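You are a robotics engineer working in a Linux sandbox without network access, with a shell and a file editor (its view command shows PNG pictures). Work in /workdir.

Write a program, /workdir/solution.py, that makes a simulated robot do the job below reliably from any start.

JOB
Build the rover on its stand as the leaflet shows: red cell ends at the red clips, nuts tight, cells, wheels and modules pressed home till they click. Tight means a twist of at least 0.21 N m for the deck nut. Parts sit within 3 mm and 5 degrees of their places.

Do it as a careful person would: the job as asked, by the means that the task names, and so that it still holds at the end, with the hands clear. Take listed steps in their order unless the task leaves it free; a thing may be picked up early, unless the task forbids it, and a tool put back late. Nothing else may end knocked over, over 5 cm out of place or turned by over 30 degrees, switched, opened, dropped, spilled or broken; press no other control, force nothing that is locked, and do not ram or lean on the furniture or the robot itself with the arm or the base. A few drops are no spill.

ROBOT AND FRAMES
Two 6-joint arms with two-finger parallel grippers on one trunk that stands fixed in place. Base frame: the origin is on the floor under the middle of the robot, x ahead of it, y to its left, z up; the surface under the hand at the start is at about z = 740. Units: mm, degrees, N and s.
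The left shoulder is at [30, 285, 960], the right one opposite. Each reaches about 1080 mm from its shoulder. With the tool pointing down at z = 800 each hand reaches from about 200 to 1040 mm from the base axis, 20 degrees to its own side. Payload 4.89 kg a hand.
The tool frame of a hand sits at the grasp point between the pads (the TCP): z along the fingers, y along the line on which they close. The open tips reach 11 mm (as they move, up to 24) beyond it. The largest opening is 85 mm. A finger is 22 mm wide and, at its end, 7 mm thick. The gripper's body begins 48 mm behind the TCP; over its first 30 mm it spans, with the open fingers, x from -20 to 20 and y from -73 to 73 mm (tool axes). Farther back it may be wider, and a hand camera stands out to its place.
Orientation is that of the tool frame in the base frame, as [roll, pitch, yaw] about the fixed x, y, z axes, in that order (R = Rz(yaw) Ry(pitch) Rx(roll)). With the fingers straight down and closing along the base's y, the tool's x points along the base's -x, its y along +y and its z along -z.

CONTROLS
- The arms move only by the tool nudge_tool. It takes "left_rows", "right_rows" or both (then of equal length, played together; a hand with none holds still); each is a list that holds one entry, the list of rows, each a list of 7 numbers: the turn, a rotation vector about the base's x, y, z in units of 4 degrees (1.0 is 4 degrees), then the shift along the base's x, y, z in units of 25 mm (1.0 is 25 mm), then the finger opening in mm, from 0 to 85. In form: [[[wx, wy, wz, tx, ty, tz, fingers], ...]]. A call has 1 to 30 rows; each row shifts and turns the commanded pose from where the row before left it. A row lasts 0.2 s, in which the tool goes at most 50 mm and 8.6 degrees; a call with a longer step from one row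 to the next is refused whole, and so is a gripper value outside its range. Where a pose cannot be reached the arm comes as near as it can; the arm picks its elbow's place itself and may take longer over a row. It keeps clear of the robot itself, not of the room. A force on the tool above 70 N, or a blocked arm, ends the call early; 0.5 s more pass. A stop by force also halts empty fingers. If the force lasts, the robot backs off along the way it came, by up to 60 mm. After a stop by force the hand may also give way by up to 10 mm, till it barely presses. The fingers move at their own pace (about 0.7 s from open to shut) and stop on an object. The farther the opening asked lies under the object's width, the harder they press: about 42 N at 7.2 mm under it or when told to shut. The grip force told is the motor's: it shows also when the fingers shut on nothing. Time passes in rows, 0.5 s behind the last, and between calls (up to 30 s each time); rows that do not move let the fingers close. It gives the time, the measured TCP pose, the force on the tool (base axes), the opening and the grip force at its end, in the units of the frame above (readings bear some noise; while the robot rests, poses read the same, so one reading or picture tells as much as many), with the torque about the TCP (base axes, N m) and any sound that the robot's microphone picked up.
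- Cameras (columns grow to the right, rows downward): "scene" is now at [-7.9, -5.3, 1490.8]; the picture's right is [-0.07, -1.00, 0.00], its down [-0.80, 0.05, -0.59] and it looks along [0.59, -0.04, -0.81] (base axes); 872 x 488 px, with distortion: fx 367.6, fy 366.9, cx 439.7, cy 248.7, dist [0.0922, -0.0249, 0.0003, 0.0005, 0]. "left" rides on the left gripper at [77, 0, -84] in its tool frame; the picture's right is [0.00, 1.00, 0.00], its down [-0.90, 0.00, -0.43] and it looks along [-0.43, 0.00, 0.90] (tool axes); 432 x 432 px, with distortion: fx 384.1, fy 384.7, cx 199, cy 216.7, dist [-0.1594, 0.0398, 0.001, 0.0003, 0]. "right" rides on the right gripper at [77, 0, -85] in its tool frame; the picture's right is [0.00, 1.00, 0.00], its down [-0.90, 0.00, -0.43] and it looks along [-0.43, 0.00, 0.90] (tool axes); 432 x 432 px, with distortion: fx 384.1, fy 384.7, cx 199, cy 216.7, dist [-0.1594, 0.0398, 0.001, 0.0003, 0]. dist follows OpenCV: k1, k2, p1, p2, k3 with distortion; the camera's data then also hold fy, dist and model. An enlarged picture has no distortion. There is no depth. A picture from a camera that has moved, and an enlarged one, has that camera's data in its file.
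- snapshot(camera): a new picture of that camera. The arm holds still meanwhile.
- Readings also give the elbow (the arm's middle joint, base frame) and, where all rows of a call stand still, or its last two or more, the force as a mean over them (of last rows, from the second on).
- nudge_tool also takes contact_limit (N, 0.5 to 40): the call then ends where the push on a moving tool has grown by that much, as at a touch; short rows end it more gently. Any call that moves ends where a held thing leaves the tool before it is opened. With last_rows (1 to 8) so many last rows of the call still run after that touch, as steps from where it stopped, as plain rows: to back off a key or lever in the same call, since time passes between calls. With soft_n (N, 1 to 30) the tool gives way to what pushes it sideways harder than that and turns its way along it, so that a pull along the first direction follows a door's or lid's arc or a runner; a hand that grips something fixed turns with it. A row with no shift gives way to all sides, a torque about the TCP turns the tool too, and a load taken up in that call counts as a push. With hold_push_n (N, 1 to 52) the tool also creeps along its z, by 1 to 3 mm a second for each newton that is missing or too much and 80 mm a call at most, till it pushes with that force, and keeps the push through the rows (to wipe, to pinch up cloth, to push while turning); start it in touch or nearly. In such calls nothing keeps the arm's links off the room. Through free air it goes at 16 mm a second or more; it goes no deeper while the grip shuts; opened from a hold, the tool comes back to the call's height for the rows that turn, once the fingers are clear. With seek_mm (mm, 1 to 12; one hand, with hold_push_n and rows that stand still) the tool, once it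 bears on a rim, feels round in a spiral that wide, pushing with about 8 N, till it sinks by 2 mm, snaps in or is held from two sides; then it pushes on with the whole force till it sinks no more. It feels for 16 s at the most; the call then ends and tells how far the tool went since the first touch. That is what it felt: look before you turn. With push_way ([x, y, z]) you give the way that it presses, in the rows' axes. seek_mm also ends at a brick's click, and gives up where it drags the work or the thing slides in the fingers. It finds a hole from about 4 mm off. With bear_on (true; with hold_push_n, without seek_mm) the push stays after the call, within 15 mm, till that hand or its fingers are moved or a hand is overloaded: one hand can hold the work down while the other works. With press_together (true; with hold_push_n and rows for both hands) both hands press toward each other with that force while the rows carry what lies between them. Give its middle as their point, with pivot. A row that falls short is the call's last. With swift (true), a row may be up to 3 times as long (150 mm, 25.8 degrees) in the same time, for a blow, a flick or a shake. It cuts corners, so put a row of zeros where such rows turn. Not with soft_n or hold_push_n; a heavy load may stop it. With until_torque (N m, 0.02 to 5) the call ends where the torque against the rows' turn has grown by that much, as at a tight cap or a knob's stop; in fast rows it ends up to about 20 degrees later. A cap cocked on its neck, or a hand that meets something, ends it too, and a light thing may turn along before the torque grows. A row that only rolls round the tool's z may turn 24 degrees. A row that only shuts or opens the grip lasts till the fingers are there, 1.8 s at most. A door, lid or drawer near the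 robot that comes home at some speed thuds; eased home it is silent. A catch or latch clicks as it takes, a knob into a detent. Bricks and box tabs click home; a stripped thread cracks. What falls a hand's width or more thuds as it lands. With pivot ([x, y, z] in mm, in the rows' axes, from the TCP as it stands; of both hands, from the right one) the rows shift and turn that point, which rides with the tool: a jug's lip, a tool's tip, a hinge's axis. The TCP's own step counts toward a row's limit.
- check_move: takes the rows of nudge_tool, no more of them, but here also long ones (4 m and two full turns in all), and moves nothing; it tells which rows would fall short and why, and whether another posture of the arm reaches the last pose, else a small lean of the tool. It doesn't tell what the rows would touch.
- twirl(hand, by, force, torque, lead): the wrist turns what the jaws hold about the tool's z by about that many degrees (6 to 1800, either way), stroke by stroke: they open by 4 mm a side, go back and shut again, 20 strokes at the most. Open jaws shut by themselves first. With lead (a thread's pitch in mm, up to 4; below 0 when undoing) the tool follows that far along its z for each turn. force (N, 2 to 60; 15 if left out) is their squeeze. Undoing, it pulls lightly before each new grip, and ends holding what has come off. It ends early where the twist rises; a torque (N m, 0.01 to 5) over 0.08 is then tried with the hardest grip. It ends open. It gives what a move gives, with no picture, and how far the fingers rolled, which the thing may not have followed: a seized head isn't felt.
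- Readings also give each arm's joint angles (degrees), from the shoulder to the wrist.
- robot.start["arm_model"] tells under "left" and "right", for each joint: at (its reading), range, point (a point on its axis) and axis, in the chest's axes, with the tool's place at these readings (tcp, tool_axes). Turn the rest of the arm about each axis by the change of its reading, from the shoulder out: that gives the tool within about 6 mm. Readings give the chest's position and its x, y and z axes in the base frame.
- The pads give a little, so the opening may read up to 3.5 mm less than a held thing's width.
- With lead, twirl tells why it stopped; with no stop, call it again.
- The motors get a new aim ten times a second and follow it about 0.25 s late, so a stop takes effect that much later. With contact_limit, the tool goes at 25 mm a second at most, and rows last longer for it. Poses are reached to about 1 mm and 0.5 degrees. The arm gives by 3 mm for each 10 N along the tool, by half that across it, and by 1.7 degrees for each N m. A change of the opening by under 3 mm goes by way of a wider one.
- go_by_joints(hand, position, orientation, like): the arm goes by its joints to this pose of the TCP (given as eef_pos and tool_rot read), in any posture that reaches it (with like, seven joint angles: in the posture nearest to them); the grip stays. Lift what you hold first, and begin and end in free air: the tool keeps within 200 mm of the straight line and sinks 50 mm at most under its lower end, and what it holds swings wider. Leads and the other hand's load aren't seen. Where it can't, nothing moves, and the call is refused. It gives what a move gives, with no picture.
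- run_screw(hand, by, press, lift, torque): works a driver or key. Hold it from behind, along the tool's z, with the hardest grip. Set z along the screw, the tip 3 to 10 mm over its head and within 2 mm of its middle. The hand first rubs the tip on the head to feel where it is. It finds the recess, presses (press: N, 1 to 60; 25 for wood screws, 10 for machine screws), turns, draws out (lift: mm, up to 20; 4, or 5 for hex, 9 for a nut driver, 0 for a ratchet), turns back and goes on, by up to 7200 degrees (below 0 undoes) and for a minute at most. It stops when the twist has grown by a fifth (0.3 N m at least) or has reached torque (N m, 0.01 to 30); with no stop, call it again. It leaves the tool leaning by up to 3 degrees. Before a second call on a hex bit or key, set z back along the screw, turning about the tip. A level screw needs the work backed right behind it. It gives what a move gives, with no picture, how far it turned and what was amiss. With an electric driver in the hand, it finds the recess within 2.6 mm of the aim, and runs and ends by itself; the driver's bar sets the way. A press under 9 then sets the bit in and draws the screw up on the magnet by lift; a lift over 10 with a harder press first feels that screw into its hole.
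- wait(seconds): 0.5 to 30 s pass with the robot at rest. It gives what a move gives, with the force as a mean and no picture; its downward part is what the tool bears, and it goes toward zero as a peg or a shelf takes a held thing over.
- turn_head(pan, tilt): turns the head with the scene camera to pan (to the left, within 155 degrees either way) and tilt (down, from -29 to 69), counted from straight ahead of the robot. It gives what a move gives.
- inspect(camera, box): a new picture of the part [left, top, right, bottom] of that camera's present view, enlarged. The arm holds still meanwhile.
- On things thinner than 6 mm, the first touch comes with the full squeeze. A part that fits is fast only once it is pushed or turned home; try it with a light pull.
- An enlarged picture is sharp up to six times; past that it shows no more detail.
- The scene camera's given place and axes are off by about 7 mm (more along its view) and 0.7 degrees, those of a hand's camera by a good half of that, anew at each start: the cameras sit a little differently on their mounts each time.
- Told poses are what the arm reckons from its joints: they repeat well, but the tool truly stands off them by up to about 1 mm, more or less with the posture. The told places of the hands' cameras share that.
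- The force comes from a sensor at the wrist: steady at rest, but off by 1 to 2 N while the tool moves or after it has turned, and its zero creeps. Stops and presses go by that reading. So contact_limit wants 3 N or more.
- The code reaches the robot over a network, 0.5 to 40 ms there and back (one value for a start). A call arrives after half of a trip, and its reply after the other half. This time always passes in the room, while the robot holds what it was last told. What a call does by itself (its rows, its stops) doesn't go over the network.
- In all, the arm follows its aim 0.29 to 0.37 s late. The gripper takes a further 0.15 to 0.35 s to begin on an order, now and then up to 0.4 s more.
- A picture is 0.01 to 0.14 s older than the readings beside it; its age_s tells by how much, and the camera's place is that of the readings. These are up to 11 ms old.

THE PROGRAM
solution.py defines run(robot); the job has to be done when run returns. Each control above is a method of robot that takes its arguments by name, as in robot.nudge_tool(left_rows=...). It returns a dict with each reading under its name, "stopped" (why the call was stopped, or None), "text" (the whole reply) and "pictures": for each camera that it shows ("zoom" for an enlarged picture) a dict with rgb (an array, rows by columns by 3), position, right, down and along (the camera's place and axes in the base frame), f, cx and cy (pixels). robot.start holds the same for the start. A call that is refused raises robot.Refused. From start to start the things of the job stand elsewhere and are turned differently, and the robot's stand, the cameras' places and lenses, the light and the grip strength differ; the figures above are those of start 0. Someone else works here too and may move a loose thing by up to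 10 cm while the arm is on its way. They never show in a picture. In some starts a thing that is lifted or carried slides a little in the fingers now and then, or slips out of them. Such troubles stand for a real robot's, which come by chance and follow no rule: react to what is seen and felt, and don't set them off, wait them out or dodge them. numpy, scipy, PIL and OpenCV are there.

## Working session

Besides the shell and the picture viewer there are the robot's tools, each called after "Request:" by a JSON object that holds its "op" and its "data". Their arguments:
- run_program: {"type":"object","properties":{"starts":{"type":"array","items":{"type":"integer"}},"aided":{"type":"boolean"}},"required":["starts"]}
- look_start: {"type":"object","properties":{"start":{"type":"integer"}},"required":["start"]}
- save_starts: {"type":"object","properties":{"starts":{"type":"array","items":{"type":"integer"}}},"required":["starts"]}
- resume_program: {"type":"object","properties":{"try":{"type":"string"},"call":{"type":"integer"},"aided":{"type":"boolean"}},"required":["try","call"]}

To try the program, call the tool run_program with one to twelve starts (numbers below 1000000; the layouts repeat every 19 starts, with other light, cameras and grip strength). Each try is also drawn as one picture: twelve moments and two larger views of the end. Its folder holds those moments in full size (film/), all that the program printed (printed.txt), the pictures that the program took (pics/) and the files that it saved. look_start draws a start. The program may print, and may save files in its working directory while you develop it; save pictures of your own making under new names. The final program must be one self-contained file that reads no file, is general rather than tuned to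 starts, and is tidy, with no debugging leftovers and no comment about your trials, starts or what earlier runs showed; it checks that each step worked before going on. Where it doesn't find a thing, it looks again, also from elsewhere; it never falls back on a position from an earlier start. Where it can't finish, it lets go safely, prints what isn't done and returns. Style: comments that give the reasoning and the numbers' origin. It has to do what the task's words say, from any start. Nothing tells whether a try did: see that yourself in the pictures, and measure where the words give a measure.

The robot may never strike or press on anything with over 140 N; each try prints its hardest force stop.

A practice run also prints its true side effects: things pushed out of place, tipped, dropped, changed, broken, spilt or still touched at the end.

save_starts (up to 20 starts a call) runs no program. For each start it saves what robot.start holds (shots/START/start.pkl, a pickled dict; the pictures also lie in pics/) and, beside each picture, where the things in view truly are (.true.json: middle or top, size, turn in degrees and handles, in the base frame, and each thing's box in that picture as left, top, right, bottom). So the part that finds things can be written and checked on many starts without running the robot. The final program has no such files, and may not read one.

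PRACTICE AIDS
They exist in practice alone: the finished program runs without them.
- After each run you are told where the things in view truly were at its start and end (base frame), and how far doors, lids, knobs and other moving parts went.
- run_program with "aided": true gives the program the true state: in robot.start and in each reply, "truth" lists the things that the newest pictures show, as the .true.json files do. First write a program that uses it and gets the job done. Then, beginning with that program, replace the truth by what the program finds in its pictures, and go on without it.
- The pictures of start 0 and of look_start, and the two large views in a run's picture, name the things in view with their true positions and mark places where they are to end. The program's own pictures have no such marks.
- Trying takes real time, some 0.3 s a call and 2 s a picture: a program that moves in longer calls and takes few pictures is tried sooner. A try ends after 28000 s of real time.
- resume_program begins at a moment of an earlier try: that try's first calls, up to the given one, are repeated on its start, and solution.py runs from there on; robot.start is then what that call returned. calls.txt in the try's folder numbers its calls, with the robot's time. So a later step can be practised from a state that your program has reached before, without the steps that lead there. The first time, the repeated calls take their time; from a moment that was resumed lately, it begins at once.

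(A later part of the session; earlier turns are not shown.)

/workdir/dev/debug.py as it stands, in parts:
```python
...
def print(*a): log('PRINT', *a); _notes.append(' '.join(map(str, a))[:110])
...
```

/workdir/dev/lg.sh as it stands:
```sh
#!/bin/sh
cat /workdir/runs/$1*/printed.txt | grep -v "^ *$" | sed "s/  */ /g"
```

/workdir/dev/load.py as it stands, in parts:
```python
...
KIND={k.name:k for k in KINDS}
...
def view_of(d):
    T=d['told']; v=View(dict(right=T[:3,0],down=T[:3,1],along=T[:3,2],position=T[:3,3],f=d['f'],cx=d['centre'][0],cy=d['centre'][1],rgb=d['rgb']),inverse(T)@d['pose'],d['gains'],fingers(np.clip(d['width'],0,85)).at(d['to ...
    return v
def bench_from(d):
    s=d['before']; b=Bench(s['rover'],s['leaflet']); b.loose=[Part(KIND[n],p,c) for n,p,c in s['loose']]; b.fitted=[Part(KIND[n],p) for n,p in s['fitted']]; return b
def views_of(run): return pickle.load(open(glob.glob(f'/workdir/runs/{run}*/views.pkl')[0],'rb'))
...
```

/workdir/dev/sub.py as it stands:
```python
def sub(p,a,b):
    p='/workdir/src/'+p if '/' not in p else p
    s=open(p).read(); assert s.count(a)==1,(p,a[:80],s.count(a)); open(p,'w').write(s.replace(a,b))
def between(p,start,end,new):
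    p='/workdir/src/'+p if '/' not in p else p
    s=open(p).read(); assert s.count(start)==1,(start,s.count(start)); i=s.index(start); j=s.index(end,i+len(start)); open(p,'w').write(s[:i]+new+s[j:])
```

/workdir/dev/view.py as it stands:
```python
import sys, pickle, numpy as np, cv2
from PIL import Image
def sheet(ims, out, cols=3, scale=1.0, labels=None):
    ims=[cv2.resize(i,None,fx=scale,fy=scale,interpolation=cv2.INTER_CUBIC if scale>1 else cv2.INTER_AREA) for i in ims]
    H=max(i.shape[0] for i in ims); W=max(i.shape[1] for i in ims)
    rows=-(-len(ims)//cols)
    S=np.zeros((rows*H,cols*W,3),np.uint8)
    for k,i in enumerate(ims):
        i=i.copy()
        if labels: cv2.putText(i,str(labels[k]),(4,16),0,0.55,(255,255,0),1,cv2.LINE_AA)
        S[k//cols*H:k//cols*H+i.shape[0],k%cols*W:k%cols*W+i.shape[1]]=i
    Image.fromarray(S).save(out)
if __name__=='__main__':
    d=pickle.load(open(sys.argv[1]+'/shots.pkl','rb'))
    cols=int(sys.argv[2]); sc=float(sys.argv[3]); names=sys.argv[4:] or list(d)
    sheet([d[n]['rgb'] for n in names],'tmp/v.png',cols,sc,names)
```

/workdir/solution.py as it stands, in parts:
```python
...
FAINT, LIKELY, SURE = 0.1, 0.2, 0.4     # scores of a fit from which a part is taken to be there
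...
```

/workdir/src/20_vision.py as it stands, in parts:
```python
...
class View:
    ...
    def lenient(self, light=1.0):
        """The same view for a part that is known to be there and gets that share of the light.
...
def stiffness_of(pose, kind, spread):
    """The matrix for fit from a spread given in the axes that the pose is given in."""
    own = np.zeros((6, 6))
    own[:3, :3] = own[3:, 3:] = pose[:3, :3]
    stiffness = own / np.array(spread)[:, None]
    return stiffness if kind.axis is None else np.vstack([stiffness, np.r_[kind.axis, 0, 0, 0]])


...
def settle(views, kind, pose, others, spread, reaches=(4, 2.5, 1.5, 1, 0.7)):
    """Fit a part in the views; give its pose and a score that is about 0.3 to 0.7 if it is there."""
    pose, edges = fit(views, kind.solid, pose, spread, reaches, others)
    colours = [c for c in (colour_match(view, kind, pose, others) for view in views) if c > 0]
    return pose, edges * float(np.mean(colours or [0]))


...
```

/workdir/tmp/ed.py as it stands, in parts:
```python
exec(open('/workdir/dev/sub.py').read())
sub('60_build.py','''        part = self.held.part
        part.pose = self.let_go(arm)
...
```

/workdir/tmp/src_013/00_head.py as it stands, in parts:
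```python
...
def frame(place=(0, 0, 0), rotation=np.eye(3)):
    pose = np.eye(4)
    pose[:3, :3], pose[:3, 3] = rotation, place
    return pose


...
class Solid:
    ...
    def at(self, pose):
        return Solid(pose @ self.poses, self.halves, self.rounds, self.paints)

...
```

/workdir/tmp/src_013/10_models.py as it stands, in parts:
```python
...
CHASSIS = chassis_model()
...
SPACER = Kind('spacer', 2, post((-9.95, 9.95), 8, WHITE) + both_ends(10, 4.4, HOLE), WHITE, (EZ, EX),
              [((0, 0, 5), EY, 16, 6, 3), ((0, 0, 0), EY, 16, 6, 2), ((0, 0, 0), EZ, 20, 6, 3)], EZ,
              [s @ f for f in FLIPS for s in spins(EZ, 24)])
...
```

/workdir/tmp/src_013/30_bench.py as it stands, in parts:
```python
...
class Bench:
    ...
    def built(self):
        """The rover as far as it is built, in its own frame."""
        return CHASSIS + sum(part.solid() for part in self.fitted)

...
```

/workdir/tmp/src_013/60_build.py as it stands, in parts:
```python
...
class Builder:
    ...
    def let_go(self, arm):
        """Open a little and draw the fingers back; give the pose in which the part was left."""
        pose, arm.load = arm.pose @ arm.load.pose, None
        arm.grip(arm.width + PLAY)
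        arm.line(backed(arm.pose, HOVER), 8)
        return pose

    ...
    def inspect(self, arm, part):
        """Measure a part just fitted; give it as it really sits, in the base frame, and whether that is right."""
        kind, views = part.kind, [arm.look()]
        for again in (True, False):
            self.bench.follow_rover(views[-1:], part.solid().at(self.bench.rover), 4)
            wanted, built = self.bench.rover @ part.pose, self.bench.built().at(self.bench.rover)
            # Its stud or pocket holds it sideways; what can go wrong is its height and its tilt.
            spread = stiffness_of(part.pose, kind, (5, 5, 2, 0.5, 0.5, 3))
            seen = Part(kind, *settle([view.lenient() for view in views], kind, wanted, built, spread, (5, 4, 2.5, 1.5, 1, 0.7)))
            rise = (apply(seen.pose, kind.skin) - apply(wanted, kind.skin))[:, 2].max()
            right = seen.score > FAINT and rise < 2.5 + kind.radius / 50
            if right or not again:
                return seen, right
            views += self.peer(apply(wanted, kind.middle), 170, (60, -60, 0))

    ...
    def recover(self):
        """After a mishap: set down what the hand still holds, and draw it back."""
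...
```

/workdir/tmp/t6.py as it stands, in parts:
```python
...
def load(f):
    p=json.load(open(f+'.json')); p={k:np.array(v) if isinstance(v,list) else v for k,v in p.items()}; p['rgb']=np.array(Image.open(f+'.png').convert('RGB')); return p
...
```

View /workdir/tmp/v.png

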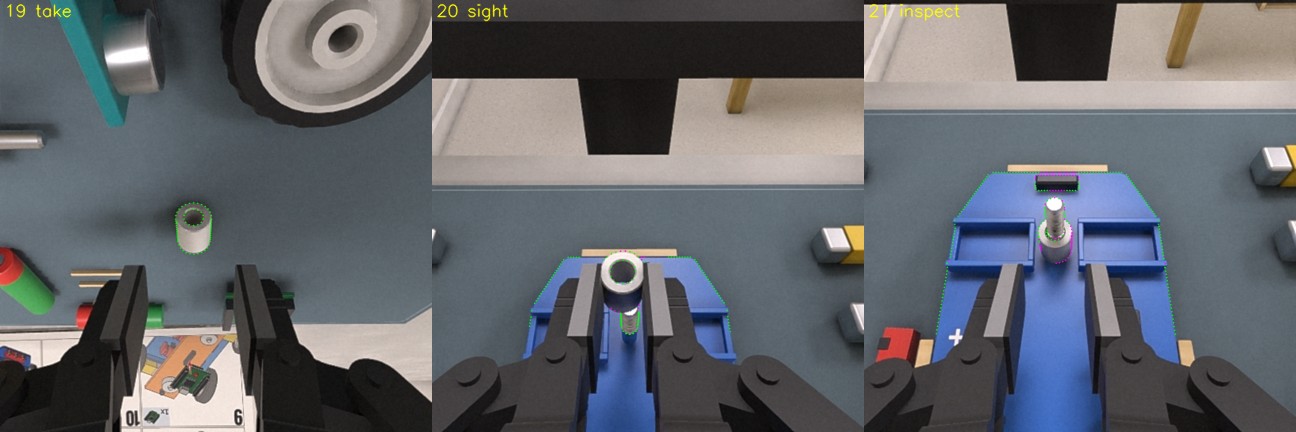

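```bash
cd /workdir && export OMP_NUM_THREADS=1 && cat > tmp/t_sw.py <<'EOF'
exec(open('/workdir/dev/load.py').read())
for run in sys.argv[1:]:
  D=views_of(run); out=[]
  for i,d in enumerate(D):
    if d['tag'] in('inspect',) and d.get('fits'):
        n,p=d['fits'][0]; k=KIND[n]; v=view_of(d); b=bench_from(d); built=b.built().at(d['rover'])
        out.append(f"| {i}{n[0]}")
        for L in (1,.7,.5):
            q,sc=settle([v.lenient(L)],k,p,built,stiffness_of(p,k,(5,5,2,.5,.5,3)),(5,4,2.5,1.5,1,.7))
            out.append(f"{sc:.2f}({(q[2,3]-p[2,3]):.1f})")
  print(run,*out)
  # ghosts: spacer on a bare stud in calibration views
  n=[i for i,d in enumerate(D) if d['tag']=='calibrate_hand']; b=bench_from(D[n[-1]+1]); out=[]
  for i in n[:3]:
    v=view_of(D[i]); p=b.rover@frame((66,0,10))
    out.append([round(settle([v.lenient(L)],SPACER,p,CHASSIS.at(b.rover),stiffness_of(p,SPACER,(5,5,2,.5,.5,3)),(5,4,2.5,1.5,1,.7))[1],2) for L in (1,.7,.5)])
  print('   ghost',out)
EOF
python3 tmp/t_sw.py 013_start40 013_start47 013_start52 013_start55 010_start5
```

```text
013_start40 | 17s 0.29(0.2) 0.31(0.2) 0.33(1.0) | 42d 0.64(-0.0) 0.60(-0.0) 0.54(0.0) | 45n 0.51(0.1) 0.54(0.1) 0.56(0.1) | 48n 0.50(0.0) 0.53(0.0) 0.55(0.0)
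   ghost [[0.0, 0.01, 0.01], [0.0, 0.0, 0.0], [0.0, 0.0, 0.0]]
013_start47 | 15s 0.27(0.1) 0.28(0.1) 0.29(0.7) | 18s 0.30(0.2) 0.31(0.2) 0.32(0.2) | 44d 0.71(-0.0) 0.71(-0.0) 0.63(-0.0) | 47n 0.52(-0.0) 0.55(-0.0) 0.57(-0.1) | 50n 0.61(-0.1) 0.63(-0.1) 0.64(-0.1)
   ghost [[0.0, 0.0, 0.0], [0.0, 0.0, 0.0], [0.0, 0.0, 0.0]]
013_start52 | 16s 0.31(0.2) 0.33(0.2) 0.33(0.2) | 21s 0.15(-0.1) 0.16(-0.1) 0.17(-0.0) | 39d 0.67(-0.0) 0.67(-0.0) 0.60(-0.0) | 42n 0.54(0.0) 0.57(-0.0) 0.59(-0.0) | 45n 0.52(0.1) 0.55(0.1) 0.58(0.0)
   ghost [[0.0, 0.0, 0.0], [0.0, 0.0, 0.0], [0.0, 0.0, 0.0]]
013_start55 | 17s 0.29(1.2) 0.32(1.5) 0.35(1.8)
   ghost [[0.01, 0.01, 0.01], [0.0, 0.0, 0.0], [0.0, 0.0, 0.0]]
010_start5 | 15s 0.29(0.1) 0.30(0.2) 0.31(0.1) | 18s 0.33(0.3) 0.34(0.3) 0.34(0.9) | 27m 0.59(-0.4) 0.63(-0.4) 0.65(-0.4) | 30m 0.60(-0.3) 0.64(-0.3) 0.65(-0.3) | 33m 0.63(-0.3) 0.66(-0.3) 0.68(-0.3) | 46m 0.58(-0.9) 0.60(-0.8) 0.62(-0.9) | 49d 0.70(-0.0) 0.66(-0.0) 0.60(-0.0) | 52n 0.55(-0.0) 0.58(-0.1) 0.60(-0.1) | 55n 0.55(-0.0) 0.58(-0.0) 0.60(-0.0)
   ghost [[0.0, 0.0, 0.0], [0.0, 0.0, 0.0], [0.0, 0.0, 0.0]]
```

```bash
cd /workdir && cat dev/build.sh && cat > tmp/e1.py <<'EOF'
exec(open('/workdir/dev/sub.py').read())
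f='60_build.py'
sub(f,"right = seen.score > FAINT and rise","right = seen.score > FAINT / 2 and rise")
EOF
python3 tmp/e1.py && cat > dev/fast.py <<'EOF'

# dev: no twirling, and go on after a failed part
def _tighten(self, arm, nut): self.let_go(arm)
Builder.tighten = _tighten
_mount = Builder.mount
def _mount2(self, place):
    try: _mount(self, place)
    except Trouble as t:
        print('FAILED', t)
        try: self.recover()
        except Trouble as t: print('recover failed', t)
Builder.mount = _mount2
EOF
dev/build.sh dev/fast.py && python3 -c "import ast;ast.parse(open('solution.py').read())" && tail -5 solution.py
```

```text
#!/bin/sh
cd /workdir
cat src/*.py > solution.py
[ "$1" = final ] || cat dev/debug.py $@ >> solution.py
python3 -c "import ast;ast.parse(open('solution.py').read())"
    except Trouble as t:
        print('FAILED', t)
        try: self.recover()
        except Trouble as t: print('recover failed', t)
Builder.mount = _mount2
```

Request:
{"op": "run_program", "data": {"starts": [74,49,45,39], "aided": true}}

```text
start 74: the program did not end by itself; ended at 1086 s after 454 calls; force stops 0; side effects: rv spacer0 is still touched; picture: runs/014_start74/film.png
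truly, at the start (base frame, mm): gear motor middle [400.0, 212.0, 760.0], turned 90.0 degrees; gear motor middle [400.0, -113.0, 760.0], turned 90.0 degrees; gear motor middle [455.0, 212.0, 760.0], turned 90.0 degrees; gear motor middle [455.0, -113.0, 760.0], turned 90.0 degrees; deck spacer middle [679.0, -46.0, 760.0], turned 154.0 degrees; deck spacer middle [316.0, 428.0, 747.0], turned -93.0 degrees; top deck middle [635.0, -220.0, 765.0], turned 0.0 degrees; rover wheel middle [420.0, 325.0, 758.0], turned -90.0 degrees; rover wheel middle [420.0, -225.0, 758.0], turned -90.0 degrees; rover wheel middle [420.0, 415.0, 758.0], turned -90.0 degrees; rover wheel middle [420.0, -315.0, 758.0], turned -90.0 degrees; battery cell middle [616.0, 139.0, 759.0], turned 30.0 degrees; deck nut middle [566.0, -35.0, 757.0], turned -49.0 degrees; battery cell middle [604.0, 263.0, 759.0], turned 127.0 degrees; deck nut middle [491.0, -172.0, 757.0], turned -26.0 degrees; controller board middle [497.0, 294.0, 760.0], turned 102.0 degrees
truly, at the end (base frame, mm): gear motor middle [472.0, 140.0, 760.0], turned 90.0 degrees; gear motor middle [460.0, -184.0, 760.0], turned 86.0 degrees; gear motor middle [525.0, 138.0, 760.0], turned 91.0 degrees; gear motor middle [515.0, -186.0, 760.0], turned 85.0 degrees; deck spacer middle [467.0, 48.0, 847.0], turned 22.0 degrees; deck spacer middle [316.0, 428.0, 747.0], turned -93.0 degrees; top deck middle [397.0, -95.0, 757.0], turned -91.0 degrees; rover wheel middle [494.0, 251.0, 758.0], turned -91.0 degrees; rover wheel middle [475.0, -298.0, 758.0], turned -92.0 degrees; rover wheel middle [496.0, 341.0, 758.0], turned -91.0 degrees; rover wheel middle [472.0, -388.0, 758.0], turned -92.0 degrees; battery cell middle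 [691.0, 47.0, 759.0], turned 29.0 degrees; deck nut middle [629.0, -113.0, 757.0], turned -51.0 degrees; battery cell middle [677.0, 187.0, 759.0], turned 126.0 degrees; deck nut middle [549.0, -247.0, 757.0], turned -28.0 degrees; controller board middle [568.0, 218.0, 760.0], turned 100.0 degrees
/0 mid [-6.  0. 26.] slide [0. 0. 0.]
[936 1919s c389]   v159 measure spacer True 0.44 at [ 209.8 -174.8  -23.6] moved [ 4.5 -5.1  3.4] tipped 1.76
[936 1919s c389]   v159 search 0.4s MISSING ['spacer']
[936 1923s c389]   plan spacer 3.5s cost 11.2 right w16 o32 lean 2/0 yaw 0/0 mid [-6. -0. 26.] slide [0. 0. 0.]
[941 1930s c391]   v160 measure spacer True 0.6 at [ 209.3 -176.6  -22.1] moved [-0.5 -1.8  1.5] tipped 0.65
[941 1931s c391]   v160 search 0.5s MISSING ['spacer']
[941 1934s c391]   plan spacer 2.6s cost 9.1 right w16 o32 lean 1/0 yaw 0/0 mid [-6. -0. 26.] slide [0. 0. 0.]
[961 1962s c401] PRINT spacer: the rover is not where it was
[970 1976s c405]     nudge cont=4  F [ 0.  -0.4  0.7] w 14.8 TOUCH :: 
[973 1983s c408]   v162 measure spacer True 0.61 at [ 209.8 -177.2  -21.7] moved [-0.8  0.4  0.3] tipped 0.84
[973 1985s c408]   plan spacer 2.1s cost 9.4 right w16 o32 lean 1/0 yaw 0/0 mid [-6.  0. 26.] slide [0. 0. 0.]
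[977 1989s c410]   v163 measure spacer True 0.61 at [ 209.4 -177.2  -21.2] moved [-0.3  0.   0.5] tipped 0.96
[977 1989s c410]   v163 search 0.3s MISSING ['spacer']
[977 1991s c410]   plan spacer 1.7s cost 8.7 right w16 o32 lean 1/0 yaw 0/0 mid [-6. -0. 26.] slide [0. 0. 0.]
[990 2013s c417] PRINT spacer: the rover is not where it was
[999 2029s c421]     nudge cont=4  F [-0.4 -0.2  0.5] w 14.8 TOUCH :: 
[1003 2034s c424]   v165 measure spacer True 0.6 at [ 211.2 -177.4  -21. ] moved [-0.8  0.2 -0. ] tipped 0.93
[1003 2038s c424]   plan spacer 4.4s cost 12.1 left w16 o32 lean 1/0 yaw 0/0 mid [-6. -0. 26.] slide [0. 0. 0.]
[1019 2048s c427]   v166 measure spacer True 0.58 at [ 211.1 -177.4  -21.3] moved [-0.2 -0.1 -0.3] tipped 1.28
[1019 2049s c427]   v166 search 0.7s MISSING ['spacer']
[1019 2051s c427]   plan spacer 2.4s cost 11.3 left w16 o32 lean 1/0 yaw 0/0 mid [-6. -0. 26.] slide [0. 0. 0.]
[1036 2065s c436] PRINT spacer: the rover is not where it was
[1045 2075s c440]     nudge cont=4  F [-0.1  0.2  0.7] w 14.8 TOUCH :: 
[1049 2079s c443]   v168 measure spacer True 0.55 at [ 211.6 -179.1  -21.6] moved [-0.3 -0.1 -0.3] tipped 0.63
[1049 2087s c443]   plan spacer 7.4s cost 15.0 left w16 o32 lean 15/15 yaw -180/45 mid [ 5.  0. 26.] slide [0. 0. 0.]
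[1061 2103s c445]   v169 measure spacer True 0.63 at [ 209.7 -178.7  -24.5] moved [-1.9  0.4 -2.9] tipped 3.43
[1061 2105s c445]   v169 search 2.1s MISSING ['spacer']
[1061 2108s c445]   plan spacer 3.2s cost 15.7 left w16 o32 lean 12/15 yaw -180/45 mid [ 5.  0. 26.] slide [0. 0. 0.]

start 49: the program ran to its end; ended at 1063 s after 529 calls; force stops 0; side effects: none; picture: runs/014_start49/film.png
truly, at the start (base frame, mm): gear motor middle [500.0, 213.0, 760.0], turned 89.0 degrees; gear motor middle [500.0, -113.0, 760.0], turned 91.0 degrees; gear motor middle [555.0, 213.0, 760.0], turned 89.0 degrees; gear motor middle [555.0, -113.0, 760.0], turned 91.0 degrees; deck spacer middle [744.0, 2.0, 760.0], turned 42.0 degrees; deck spacer middle [663.0, 163.0, 760.0], turned -35.0 degrees; top deck middle [735.0, -220.0, 765.0], turned 0.0 degrees; rover wheel middle [520.0, 325.0, 758.0], turned -90.0 degrees; rover wheel middle [520.0, -225.0, 758.0], turned -90.0 degrees; rover wheel middle [520.0, 415.0, 758.0], turned -90.0 degrees; rover wheel middle [571.0, -419.0, 748.0], turned -10.0 degrees; battery cell middle [739.0, 230.0, 759.0], turned -90.0 degrees; deck nut middle [668.0, -188.0, 757.0], turned -72.0 degrees; battery cell middle [714.0, 124.0, 759.0], turned 174.0 degrees; deck nut middle [600.0, -205.0, 757.0], turned -66.0 degrees; controller board middle [715.0, 330.0, 760.0], turned -90.0 degrees
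truly, at the end (base frame, mm): gear motor middle [570.0, 93.0, 791.0], turned 90.0 degrees; gear motor middle [570.0, 8.0, 791.0], turned 90.0 degrees; gear motor middle [701.0, 93.0, 791.0], turned 91.0 degrees; gear motor middle [702.0, 8.0, 791.0], turned 90.0 degrees; deck spacer middle [701.0, 51.0, 791.0], turned -116.0 degrees; deck spacer middle [570.0, 51.0, 791.0], turned -31.0 degrees; top deck middle [636.0, 50.0, 808.0], turned -90.0 degrees; rover wheel middle [701.0, 115.0, 791.0], turned -179.0 degrees; rover wheel middle [702.0, -14.0, 791.0], turned 0.0 degrees; rover wheel middle [570.0, 115.0, 791.0], turned 180.0 degrees; rover wheel middle [570.0, -15.0, 791.0], turned 1.0 degrees; battery cell middle [657.0, 50.0, 791.0], turned -90.0 degrees; deck nut middle [701.0, 50.0, 821.0], turned -68.0 degrees; battery cell middle [613.0, 50.0, 791.0], turned -90.0 degrees; deck nut middle [569.0, 50.0, 821.0], turned -66.0 degrees; controller board middle [636.0, 50.0, 818.0], turned -90.0 degrees
                                                                                                                                                                                                                                                                                                                                                                                                                                                                                                                                                                                                                                                                                                                                                                                                                                                                                                                                                                                                                                                                                                                                                                                                                                                                                                                                                                                                                       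                                                                                                                                                                                                                                                                                                                                                                                                                                                                                                                                                                                                                                                                                                                                                                                                                                                                                                                                                                                                                                           
motor: the motor does not sit right
motor: the motor does not sit right
wheel: the wheel is not where it was
The rover is built.

start 45: the program ran to its end; ended at 4211 s after 1775 calls; force stops 0; side effects: rv motor3 on the floor; picture: runs/014_start45/film.png
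truly, at the start (base frame, mm): gear motor middle [500.0, 213.0, 760.0], turned 89.0 degrees; gear motor middle [500.0, -113.0, 760.0], turned 91.0 degrees; gear motor middle [555.0, 213.0, 760.0], turned 89.0 degrees; gear motor middle [555.0, -113.0, 760.0], turned 91.0 degrees; deck spacer middle [459.0, 156.0, 760.0], turned -25.0 degrees; deck spacer middle [518.0, 143.0, 760.0], turned 116.0 degrees; top deck middle [735.0, -220.0, 765.0], turned 0.0 degrees; rover wheel middle [520.0, 325.0, 758.0], turned -90.0 degrees; rover wheel middle [418.0, -199.0, 754.0], turned 12.0 degrees; rover wheel middle [520.0, 415.0, 758.0], turned -90.0 degrees; rover wheel middle [520.0, -315.0, 758.0], turned -90.0 degrees; battery cell middle [766.0, 185.0, 759.0], turned 77.0 degrees; deck nut middle [629.0, -69.0, 757.0], turned 84.0 degrees; battery cell middle [694.0, 295.0, 759.0], turned -173.0 degrees; deck nut middle [604.0, -182.0, 757.0], turned -118.0 degrees; controller board middle [700.0, 134.0, 760.0], turned 145.0 degrees
truly, at the end (base frame, mm): gear motor middle [639.0, 141.0, 767.0], turned -140.0 degrees; gear motor middle [739.0, 227.0, 769.0], turned 2.0 degrees; gear motor middle [681.0, 295.0, 774.0], turned -55.0 degrees; deck spacer middle [712.0, 259.0, 769.0], turned 151.0 degrees; top deck middle [662.0, 216.0, 785.0], turned -50.0 degrees; rover wheel middle [667.0, 312.0, 779.0], turned -96.0 degrees; rover wheel middle [426.0, -201.0, 754.0], turned 53.0 degrees; rover wheel middle [548.0, 357.0, 758.0], turned -120.0 degrees; rover wheel middle [533.0, -317.0, 758.0], turned -89.0 degrees; battery cell middle [645.0, 202.0, 766.0], turned -50.0 degrees; deck nut middle [711.0, 259.0, 799.0], turned 124.0 degrees; battery cell middle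 [678.0, 231.0, 767.0], turned -50.0 degrees; deck nut middle [610.0, 173.0, 797.0], turned -89.0 degrees; controller board middle [640.0, -110.0, 760.0], turned -90.0 degrees; sonar sensor middle [595.0, 239.0, 772.0], turned -84.0 degrees; line sensor middle [581.0, 148.0, 761.0], turned -50.0 degrees
                                                                                                                                                                                                                                                                                                                                                                                                                                                                                                                                                                                                                                                                                                                                                                                                                                                                                                                                                                                                                                                                                                                                                                                                                                                                                                                                                                                                                                                                                                                                                                                                                                                                                                                                                                                                                                                                                                                                                                                                                                                                                                                                                                               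                                                                                                    
sonar: the left arm fell short of its aim
sonar: the left arm fell short of its aim
sonar: the left arm fell short of its aim
sonar: the left arm fell short of its aim
sonar: the left arm fell short of its aim
sonar: the left arm fell short of its aim
FAILED no sonar could be fitted
The rover is built.

start 39: the program ran to its end; ended at 2604 s after 1114 calls; force stops 0; side effects: none; picture: runs/014_start39/film.png
truly, at the start (base frame, mm): gear motor middle [550.0, 113.0, 760.0], turned 89.0 degrees; gear motor middle [550.0, -213.0, 760.0], turned 91.0 degrees; gear motor middle [605.0, 113.0, 760.0], turned 89.0 degrees; gear motor middle [605.0, -213.0, 760.0], turned 91.0 degrees; deck spacer middle [470.0, -103.0, 750.0], turned -52.0 degrees; deck spacer middle [781.0, 221.0, 760.0], turned 11.0 degrees; top deck middle [785.0, -320.0, 765.0], turned 0.0 degrees; rover wheel middle [615.0, 184.0, 758.0], turned 1.0 degrees; rover wheel middle [570.0, -325.0, 758.0], turned -90.0 degrees; rover wheel middle [570.0, 315.0, 758.0], turned -90.0 degrees; rover wheel middle [570.0, -415.0, 758.0], turned -90.0 degrees; battery cell middle [789.0, 130.0, 759.0], turned -90.0 degrees; deck nut middle [660.0, -205.0, 757.0], turned -76.0 degrees; battery cell middle [734.0, 130.0, 759.0], turned -90.0 degrees; deck nut middle [718.0, -256.0, 757.0], turned 134.0 degrees; controller board middle [771.0, 41.0, 760.0], turned -157.0 degrees
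truly, at the end (base frame, mm): gear motor middle [635.0, -17.0, 792.0], turned 180.0 degrees; gear motor middle [635.0, -102.0, 792.0], turned 1.0 degrees; gear motor middle [795.0, 4.0, 760.0], turned 89.0 degrees; gear motor middle [767.0, -101.0, 795.0], turned 1.0 degrees; deck spacer middle [767.0, -59.0, 795.0], turned 17.0 degrees; top deck middle [701.0, -59.0, 810.0], turned -90.0 degrees; rover wheel middle [632.0, 83.0, 758.0], turned 108.0 degrees; rover wheel middle [768.0, -124.0, 795.0], turned 1.0 degrees; rover wheel middle [635.0, 5.0, 792.0], turned 180.0 degrees; rover wheel middle [636.0, -125.0, 792.0], turned 1.0 degrees; battery cell middle [679.0, -59.0, 792.0], turned -89.0 degrees; deck nut middle [766.0, -59.0, 825.0], turned -67.0 degrees; battery cell middle [723.0, -59.0, 793.0], turned -89.0 degrees; deck nut middle [634.0, -60.0, 822.0], turned 131.0 degrees; controller board middle [701.0, -59.0, 820.0], turned -89.0 degrees; sonar sensor middle [607.0, -59.0, 825.0], turned -89.0 degrees
                                                                                                                                                                                                                                                                                                                                                                                                                                                                                                                                                                                                                                                                                                                                                                                                                                                                                                                                                                                                                                                                                                                                                                                                                                                                                                                                                                                                             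                                                                                                                                                                                                                                                                                                                                                                                                                                                                                                                                                                                                                                                                                                                                                                                                                          
FAILED no wheel could be fitted
wheel: the rover is not where it was
wheel: the rover is not where it was
wheel: the rover is not where it was
wheel: the rover is not where it was
wheel: the rover is not where it was
wheel: the left arm was stopped: stopped in row 8 (left hand): the held thing left the tool; the commanded pos
The rover is built.
```

View /workdir/runs/014_start74/film.png

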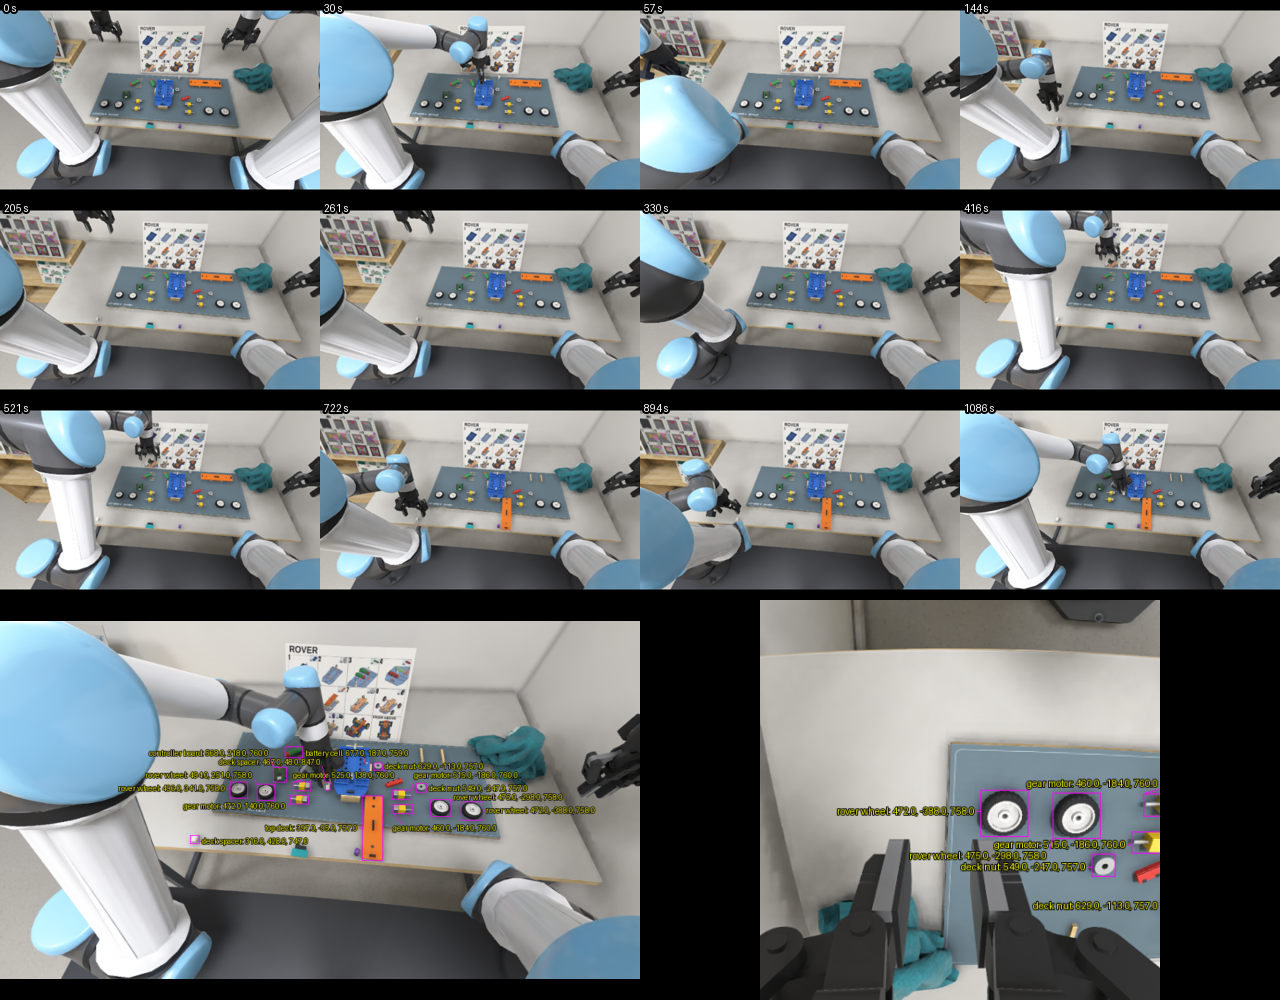

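```bash
cd /workdir; ls runs/014_start74; dev/lg.sh 014_start74 | cut -c1-230 | sed -n 1,48p
```

```text
calls.txt
film
film.png
pics
printed.txt
solution.py
[15 44s c9] calibrate 1 [540.1 44.12 779.68] r[ 0.06 0.09 -0.52] mount [ -0.44 2.56 -10.38] r[-0.39 -0.13 -0.14] 0.63
[23 59s c11] calibrate 2 [534.75 46.68 781.6 ] r[0.16 0.14 0.07] mount [ -0.74 0.67 -15.51] r[-0.32 0.39 -0.44] 0.61
[26 66s c13] calibrate 3 [535.15 47.14 781.87] r[0.22 0.12 0.13] mount [ -0.83 1.38 -15.49] r[-0.27 0.48 -0.38] 0.61
[30 78s c15] calibrate 4 [534.8 49.23 781.87] r[0.13 0.06 0.13] mount [ 1.49 0.97 -15.81] r[-0.3 0.43 -0.4 ] 0.61
[37 93s c17] calibrate 5 [534.72 49.27 781.87] r[0.08 0.09 0.13] mount [ 1.65 0.99 -16. ] r[-0.28 0.4 -0.41] 0.6
[50 116s c20] nudge cont=4 F [-0.5 0.3 0.8] w 0.0 TOUCH :: 
[51 120s c21] touch rise -1.19
[51 121s c21] calibrate 5 [534.67 49.27 780.7 ] r[0.09 0.19 0.14] mount [ 1.6 1.16 -14.96] r[-0.14 0.41 -0.41] 0.6
[61 149s c24] calibrate 1 [534.66 49.27 780.73] r[0.09 0.21 0.12] mount [ 0.27 -0.95 5.88] r[-0.53 0.34 -0.21] 0.6
[65 161s c26] calibrate 2 [534.76 49.25 781.21] r[0.04 0.22 0.11] mount [ 0.82 -0.03 5.66] r[-0.44 0.24 -0.32] 0.6
[68 170s c28] calibrate 3 [534.47 49.26 781.29] r[0.07 0.23 0.1 ] mount [-0.14 0.41 5.09] r[-0.34 0.45 -0.15] 0.59
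[73 185s c30] calibrate 4 [534.77 49.56 781.46] r[0.04 0.2 0.11] mount [0.23 0.71 4.85] r[-0.35 0.44 -0.15] 0.59
[79 202s c32] calibrate 5 [534.86 49.41 781.83] r[0.02 0.15 0.11] mount [0.09 0.59 4.48] r[-0.41 0.43 -0.16] 0.59
[79 208s c32] calibrate 5 [534.84 49.4 781.7 ] r[0.03 0.17 0.11] mount [0.17 0.59 4.59] r[-0.4 0.41 -0.16] 0.59
[79 209s c32] calibrate 3 [534.67 49.27 780.7 ] r[0.09 0.19 0.14] mount [ 0.21 4.91 -8.1 ] r[ 0.09 -0.86 0.24] 0.58
[79 247s c32] v12 search 36.4s deck 0.61[ 101 -271 -16] motor 0.63[ -80 -164 -21] motor 0.63[-135 -164 -21] motor 0.60[-136 162 -22] motor 0.58[-81 162 -22] cell 0.52[ 69 213 -22] cell 0.52[ 80 89 -22] controller 0.45[-39 244 -21]
[79 247s c32] ==== spacer
[117 322s c35] v13 measure spacer True 0.42 at [-218.8 378. -33. ] moved [0.9 0.9 1.3] tipped 89.73
[117 324s c35] plan spacer 1.5s cost 7.2 left w16 o32 lean 2/0 yaw 0/0 mid [ 0. 0. 23.] slide [0. 0. 0.]
[124 365s c37] v14 measure spacer False 0.55 at [146.1 -96.5 -21.7] moved [0. 0. 0.] tipped 1.93
[124 365s c37] PRINT spacer: the spacer is not where it was
[130 406s c40] plan spacer 6.6s cost 19.9 left w16 o32 lean 30/60 yaw 177/90 mid [ 2. 0. 22.] slide [0. 0. 0.]
[145 444s c43] v15 measure spacer False 0.42 at [-218.8 378. -33. ] moved [0. 0. 0.] tipped 89.73
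[145 444s c43] PRINT spacer: the spacer is not where it was
[161 478s c49] v16 search 1.9s MISSING ['spacer']
[170 500s c52] v17 search 2.0s MISSING ['spacer']
[175 510s c54] v18 search 1.5s MISSING ['spacer']
[182 549s c58] v20 search 17.0s deck 0.59[ 166 -354 -22] motor 0.60[ -20 -238 -21] motor 0.59[-64 90 -21] motor 0.58[ -75 -236 -21] motor 0.51[-10 89 -21] cell 0.50[144 136 -22] cell 0.40[157 -4 -22] controller 0.50[ 32 168 -21] l
[208 596s c61] v21 search 1.4s MISSING ['spacer']
[212 609s c63] v22 search 1.7s MISSING ['spacer']
[216 621s c65] v23 search 0.9s MISSING ['spacer']
[219 631s c67] v24 search 1.2s MISSING ['spacer']
[223 642s c69] v25 search 1.4s MISSING ['spacer']
[227 654s c71] v26 search 1.8s MISSING ['spacer']
[232 670s c73] v27 search 1.7s MISSING ['spacer']
[236 680s c75] v28 search 1.6s spacer 0.22[ 21 363 -24]T MISSING ['spacer']
[236 682s c75] plan spacer 1.4s cost 20.8 left w16 o32 lean 45/45 yaw -90/0 mid [ 2. -0. 25.] slide [0. 0. 0.]
[242 698s c77] v29 measure spacer False 0.22 at [ 21. 363.2 -23.5] moved [0. 0. 0.] tipped 89.95
[242 698s c77] PRINT spacer: the spacer is not where it was
[248 715s c82] v30 search 2.1s MISSING ['spacer']
[253 727s c84] v31 search 1.6s MISSING ['spacer']
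[256 741s c86] v32 search 1.2s MISSING ['spacer']
[264 772s c90] v34 search 3.5s MISSING ['spacer']
[276 797s c93] v35 search 1.3s MISSING ['spacer']
[280 809s c95] v36 search 1.1s MISSING ['spacer']
[284 818s c97] v37 search 0.7s MISSING ['spacer']
[286 824s c99] v38 search 1.1s MISSING ['spacer']
[289 833s c101] v39 search 1.3s MISSING ['spacer']
```

```bash
cd /workdir && sed -n 30,46p runs/014_start74/calls.txt | cut -c1-200; ls runs/014_start74/pics | sed -n 20,44p | tr '\n' ' '; dev/lg.sh 014_start45 | grep -v "plan \|calibrate" | cut -c1-200 | sed -n 3,75p
```

```text
30 72.8 s inspect
31 79.3 s nudge_tool
32 79.4 s inspect
33 114.2 s nudge_tool
34 117.0 s nudge_tool
35 117.0 s inspect
36 124.2 s nudge_tool
37 124.2 s inspect
38 126.0 s nudge_tool
39 128.2 s nudge_tool
40 130.3 s nudge_tool
41 143.9 s nudge_tool
42 145.2 s nudge_tool
43 145.2 s inspect
44 147.0 s nudge_tool
45 148.5 s nudge_tool
46 150.5 s nudge_tool
015_zoom.png 018_zoom.json 018_zoom.png 021_zoom.json 021_zoom.png 031_zoom.json 031_zoom.png 034_zoom.json 034_zoom.png 036_zoom.json 036_zoom.png 039_zoom.json 039_zoom.png 042_zoom.json 042_zoom.png 046_zoom.json 046_zoom.png 049_zoom.json 049_zoom.png 056_zoom.json 056_zoom.png 063_zoom.json 063_zoom.png 067_zoom.json 067_zoom.png [83 267s c32] v12 search 26.7s deck 0.60[ 102 -271 -17] motor 0.60[ -80 -163 -21] motor 0.59[-136 162 -22] motor 0.58[-135 -163 -21] motor 0.54[-80 163 -22] cell 0.55[ 59 245 -23] cell 0.48[132 134 -2
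[83 267s c32] ==== spacer
[123 349s c35] v13 measure spacer True 0.67 at [-117.5 92.7 -20.9] moved [ 0.5 -0.1 0.6] tipped 1.4
[123 350s c35] v13 measure motor True 0.64 at [-135.4 161.1 -20.8] moved [ 0.3 -0.7 1. ] tipped 2.36
[123 351s c35] v13 measure motor True 0.6 at [-80.6 161.4 -20.9] moved [-0.3 -1.7 0.8] tipped 0.92
[123 353s c35] v13 measure sonar True 0.45 at [-67.1 92.4 -14.6] moved [ 0.9 -0.1 -0.1] tipped 0.28
[123 353s c35] v13 measure spacer True 0.78 at [-176. 105.7 -20.9] moved [ 1.2 -0.1 0.8] tipped 1.22
[143 410s c44] v14 sight spacer w 14.7 score 0.25 load moved [ 0.56 -0.1 0.03] turned [-0. -0.5 -0. ] rover [ 0.06 -0.3 -0.32]
[157 469s c50] insert spacer True off [ 0.01 -0.04 -1.61]
[161 477s c53] v15 inspect spacer True 0.3 [ 0.1 -2.1 -0. -0.1 -0.2 -0.2]
[161 477s c53] ==== spacer
[166 494s c55] v16 measure spacer True 0.77 at [-177.1 105.9 -20.9] moved [-0.6 0.1 0.1] tipped 1.74
[166 496s c55] v16 measure motor True 0.54 at [-135.8 161.8 -20.9] moved [ 0.1 0.5 -0.1] tipped 0.37
[184 548s c64] v17 sight spacer w 14.7 score 0.39 load moved [1.08 0.05 0.06] turned [ 0. -0.8 0. ] rover [-0.01 0.12 -0.24]
[195 591s c69] nudge cont=4 off [-0.32 -0.15 18.22] F [-0.9 -0.1 0.2] w 14.7 TOUCH :: 
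[203 658s c70] nudge hold=8 seek=4 off [-2.72 0.45 -5.18] F [ 1.1 -0.1 0.7] w 14.7 stopped in row 8 (left hand): it sank and bears again, or is held from two sides :: the left tool went since the firs
[204 664s c71] insert spacer True off [-2.72 0.45 -5.18]
[208 676s c74] v18 inspect spacer True 0.31 [ 0. -2.4 -0. -0.1 0.1 0.1]
[208 676s c74] ==== cell
[214 691s c77] v19 measure cell True 0.63 at [130.4 133.5 -20.4] moved [-2.9 -0.7 1.7] tipped 3.6
[214 693s c77] v19 measure controller True 0.21 at [ 66.8 83.4 -19.8] moved [ 0.5 -0.4 0.7] tipped 2.39
[232 752s c85] nudge F [0.2 0.2 0.6] w 8.1 stopped in row 1 (left hand): the held thing left the tool :: 
[232 752s c85] PRINT cell: the left arm was stopped: stopped in row 1 (left hand): the held thing left the tool; the commanded pose is now the measured one
[240 779s c91] v20 measure cell True 0.62 at [ 59.5 246.2 -21.7] moved [-0.8 1.4 0.8] tipped 1.23
[240 779s c91] v20 search 0.0s MISSING ['cell']
[256 834s c101] v21 sight cell w 17.7 score 0.48 load moved [-0.45 0.3 0.05] turned [ 0. 0.4 -0.2] rover [0.01 0.97 0.16]
[263 863s c106] nudge cont=4 off [ 0.24 -1.13 11.32] F [ 0. -1. -0.8] w 17.7 TOUCH :: 
[266 872s c107] nudge hold=9 off [ 0.04 -1.13 3.62] F [-0.7 -3.2 5.2] w 17.7 None :: 
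[268 883s c109] nudge hold=9 seek=4 off [ 0.14 -1.23 1.92] F [ 0.5 -1.5 -0.7] w 17.7 stopped in row 6 (left hand): it sank and bears again, or is held from two sides :: the left tool went since the fi
[272 901s c111] nudge hold=9 off [ 0.44 -1.43 1.52] F [-2.3 1.7 8.3] w 17.7 None :: 
[273 908s c112] insert cell True off [ 0.44 -1.33 1.52]
[277 915s c114] ==== cell
[280 921s c116] v22 search 0.8s cell 0.49[ 7 146 -22] MISSING []
[283 927s c118] v23 measure cell True 0.64 at [ 6.8 145.3 -22.5] moved [-0.7 -0.4 -0.1] tipped 0.47
[283 928s c118] v23 measure motor True 0.62 at [-79.7 162.3 -21. ] moved [ 0.7 1.2 -0. ] tipped 2.18
[283 931s c118] v23 measure controller True 0.49 at [ 65.2 83.3 -20.6] moved [-0.6 0.1 -0.8] tipped 0.11
[301 972s c125] v24 sight cell w 17.7 score 0.59 load moved [-0.93 0.44 0.07] turned [ 0. 0.2 -0.2] rover [0. 0.43 0.04]
[309 1002s c130] nudge cont=4 off [0.37 0.57 5.78] F [ 0.2 0.4 -0.5] w 17.7 TOUCH :: 
[311 1013s c131] nudge hold=9 off [0.07 0.27 1.38] F [-1.9 1.2 5.9] w 17.7 None :: 
[314 1025s c133] nudge hold=9 seek=4 off [ 0.07 0.47 -0.52] F [0. 0.8 0.7] w 17.7 stopped in row 5 (left hand): it sank and bears again, or is held from two sides :: the left tool went since the first
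[317 1040s c135] nudge hold=9 off [ 0.17 0.27 -0.62] F [-1.7 1.8 6.8] w 17.7 None :: 
[318 1046s c136] insert cell True off [ 0.17 0.27 -0.62]
[322 1059s c138] ==== line sensor
[332 1084s c141] v25 measure line sensor True 0.58 at [ 30.4 -213.2 -24.7] moved [-1.1 0.2 -0. ] tipped 0.23
[332 1085s c141] v25 measure deck True 0.7 at [ 99.7 -270.8 -16.4] moved [-1.7 0.6 0.4] tipped 0.42
[332 1085s c141] v25 measure nut True 0.83 at [ -31.9 -232.8 -23.5] moved [-0.3 -0. 0. ] tipped 0.02
[350 1127s c151] v26 sight line sensor w 14.7 score 0.57 load moved [-0.47 -0.55 0.01] turned [-0.1 0.1 0. ] rover [ 0.1 -0.33 -0.12]
[358 1151s c156] nudge cont=4 off [-0.45 -0.09 -0.29] F [-0.3 -0.2 1.7] w 14.7 None :: heard: snap
[360 1162s c157] nudge hold=9 off [-0.35 0.01 -0.39] F [-1.5 -0.8 7.3] w 14.7 None :: 
[361 1168s c158] insert line sensor True off [-0.35 0.01 -0.39]
[365 1178s c160] ==== motor
[375 1201s c163] v27 measure motor True 0.71 at [-79. 161.3 -21. ] moved [ 0.5 -1.2 -0. ] tipped 0.38
[375 1201s c163] v27 measure motor True 0.68 at [-133.7 161.3 -20.9] moved [ 1.4 -0.3 -0. ] tipped 1.6
[375 1202s c163] v27 measure sonar True 0.38 at [-66.5 92.3 -13.9] moved [0.4 0. 0.7] tipped 1.12
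[392 1232s c173] v28 sight motor w 20.0 score 0.58 load moved [0.41 0.26 0.24] turned [-0. 1.2 0.1] rover [-0.11 0.05 -0.29]
[399 1250s c178] nudge cont=4 off [ 0.22 -0.12 5.85] F [ 0.2 -0.3 0.6] w 20.0 TOUCH :: 
[409 1305s c179] nudge hold=8 seek=4 off [0.32 0.78 0.65] F [-0.6 -0.1 0.3] w 20.0 stopped in row 8 (left hand): it sank and bears again, or is held from two sides :: the left tool went since the firs
[410 1311s c180] insert motor True off [0.32 0.68 0.65]
[417 1326s c184] nudge cont=4 F [ 0. -0.2 0.6] w 0.0 TOUCH :: 
[418 1331s c185] touch rise 0.18
[418 1331s c185] ==== motor
[425 1349s c187] v29 measure motor True 0.6 at [-135. 163.7 -21. ] moved [-1. 2.3 -0.1] tipped 1.84
[440 1375s c196] nudge F [-0.3 -0.6 -0.1] w 9.9 stopped in row 1 (left hand): the held thing left the tool :: 
[440 1375s c196] PRINT motor: the left arm was stopped: stopped in row 1 (left hand): the held thing left the tool; the commanded pose is now the measured one
[454 1401s c202] v30 measure motor True 0.72 at [ -80.6 -162.2 -20.8] moved [-0.3 1.2 0.1] tipped 0.07
[454 1402s c202] v30 measure motor True 0.66 at [-135.7 -161.9 -21. ] moved [-0.1 1.4 0. ] tipped 0.85
[454 1402s c202] v30 measure beacon True 0.45 at [ -90.5 -102.8 -18.2] moved [0.2 0.2 0. ] tipped 0.26
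[454 1403s c202] v30 search 0.3s MISSING ['motor']
[475 1451s c211] PRINT motor: the right arm fell short of its aim
[478 1466s c213] PRINT motor: the right arm fell short of its aim
[491 1502s c218] nudge cont=4 F [0. 0.1 0.6] w 20.0 TOUCH :: 
[494 1508s c221] v31 measure motor True 0.73 at [ -81.2 -162.5 -20.9] moved [-0.4 -0.1 -0.3] tipped 0.15
[501 1517s c223] v32 measure motor True 0.62 at [ -80.7 -163. -20.9] moved [ 0.5 -0.5 0. ] tipped 0.19
```

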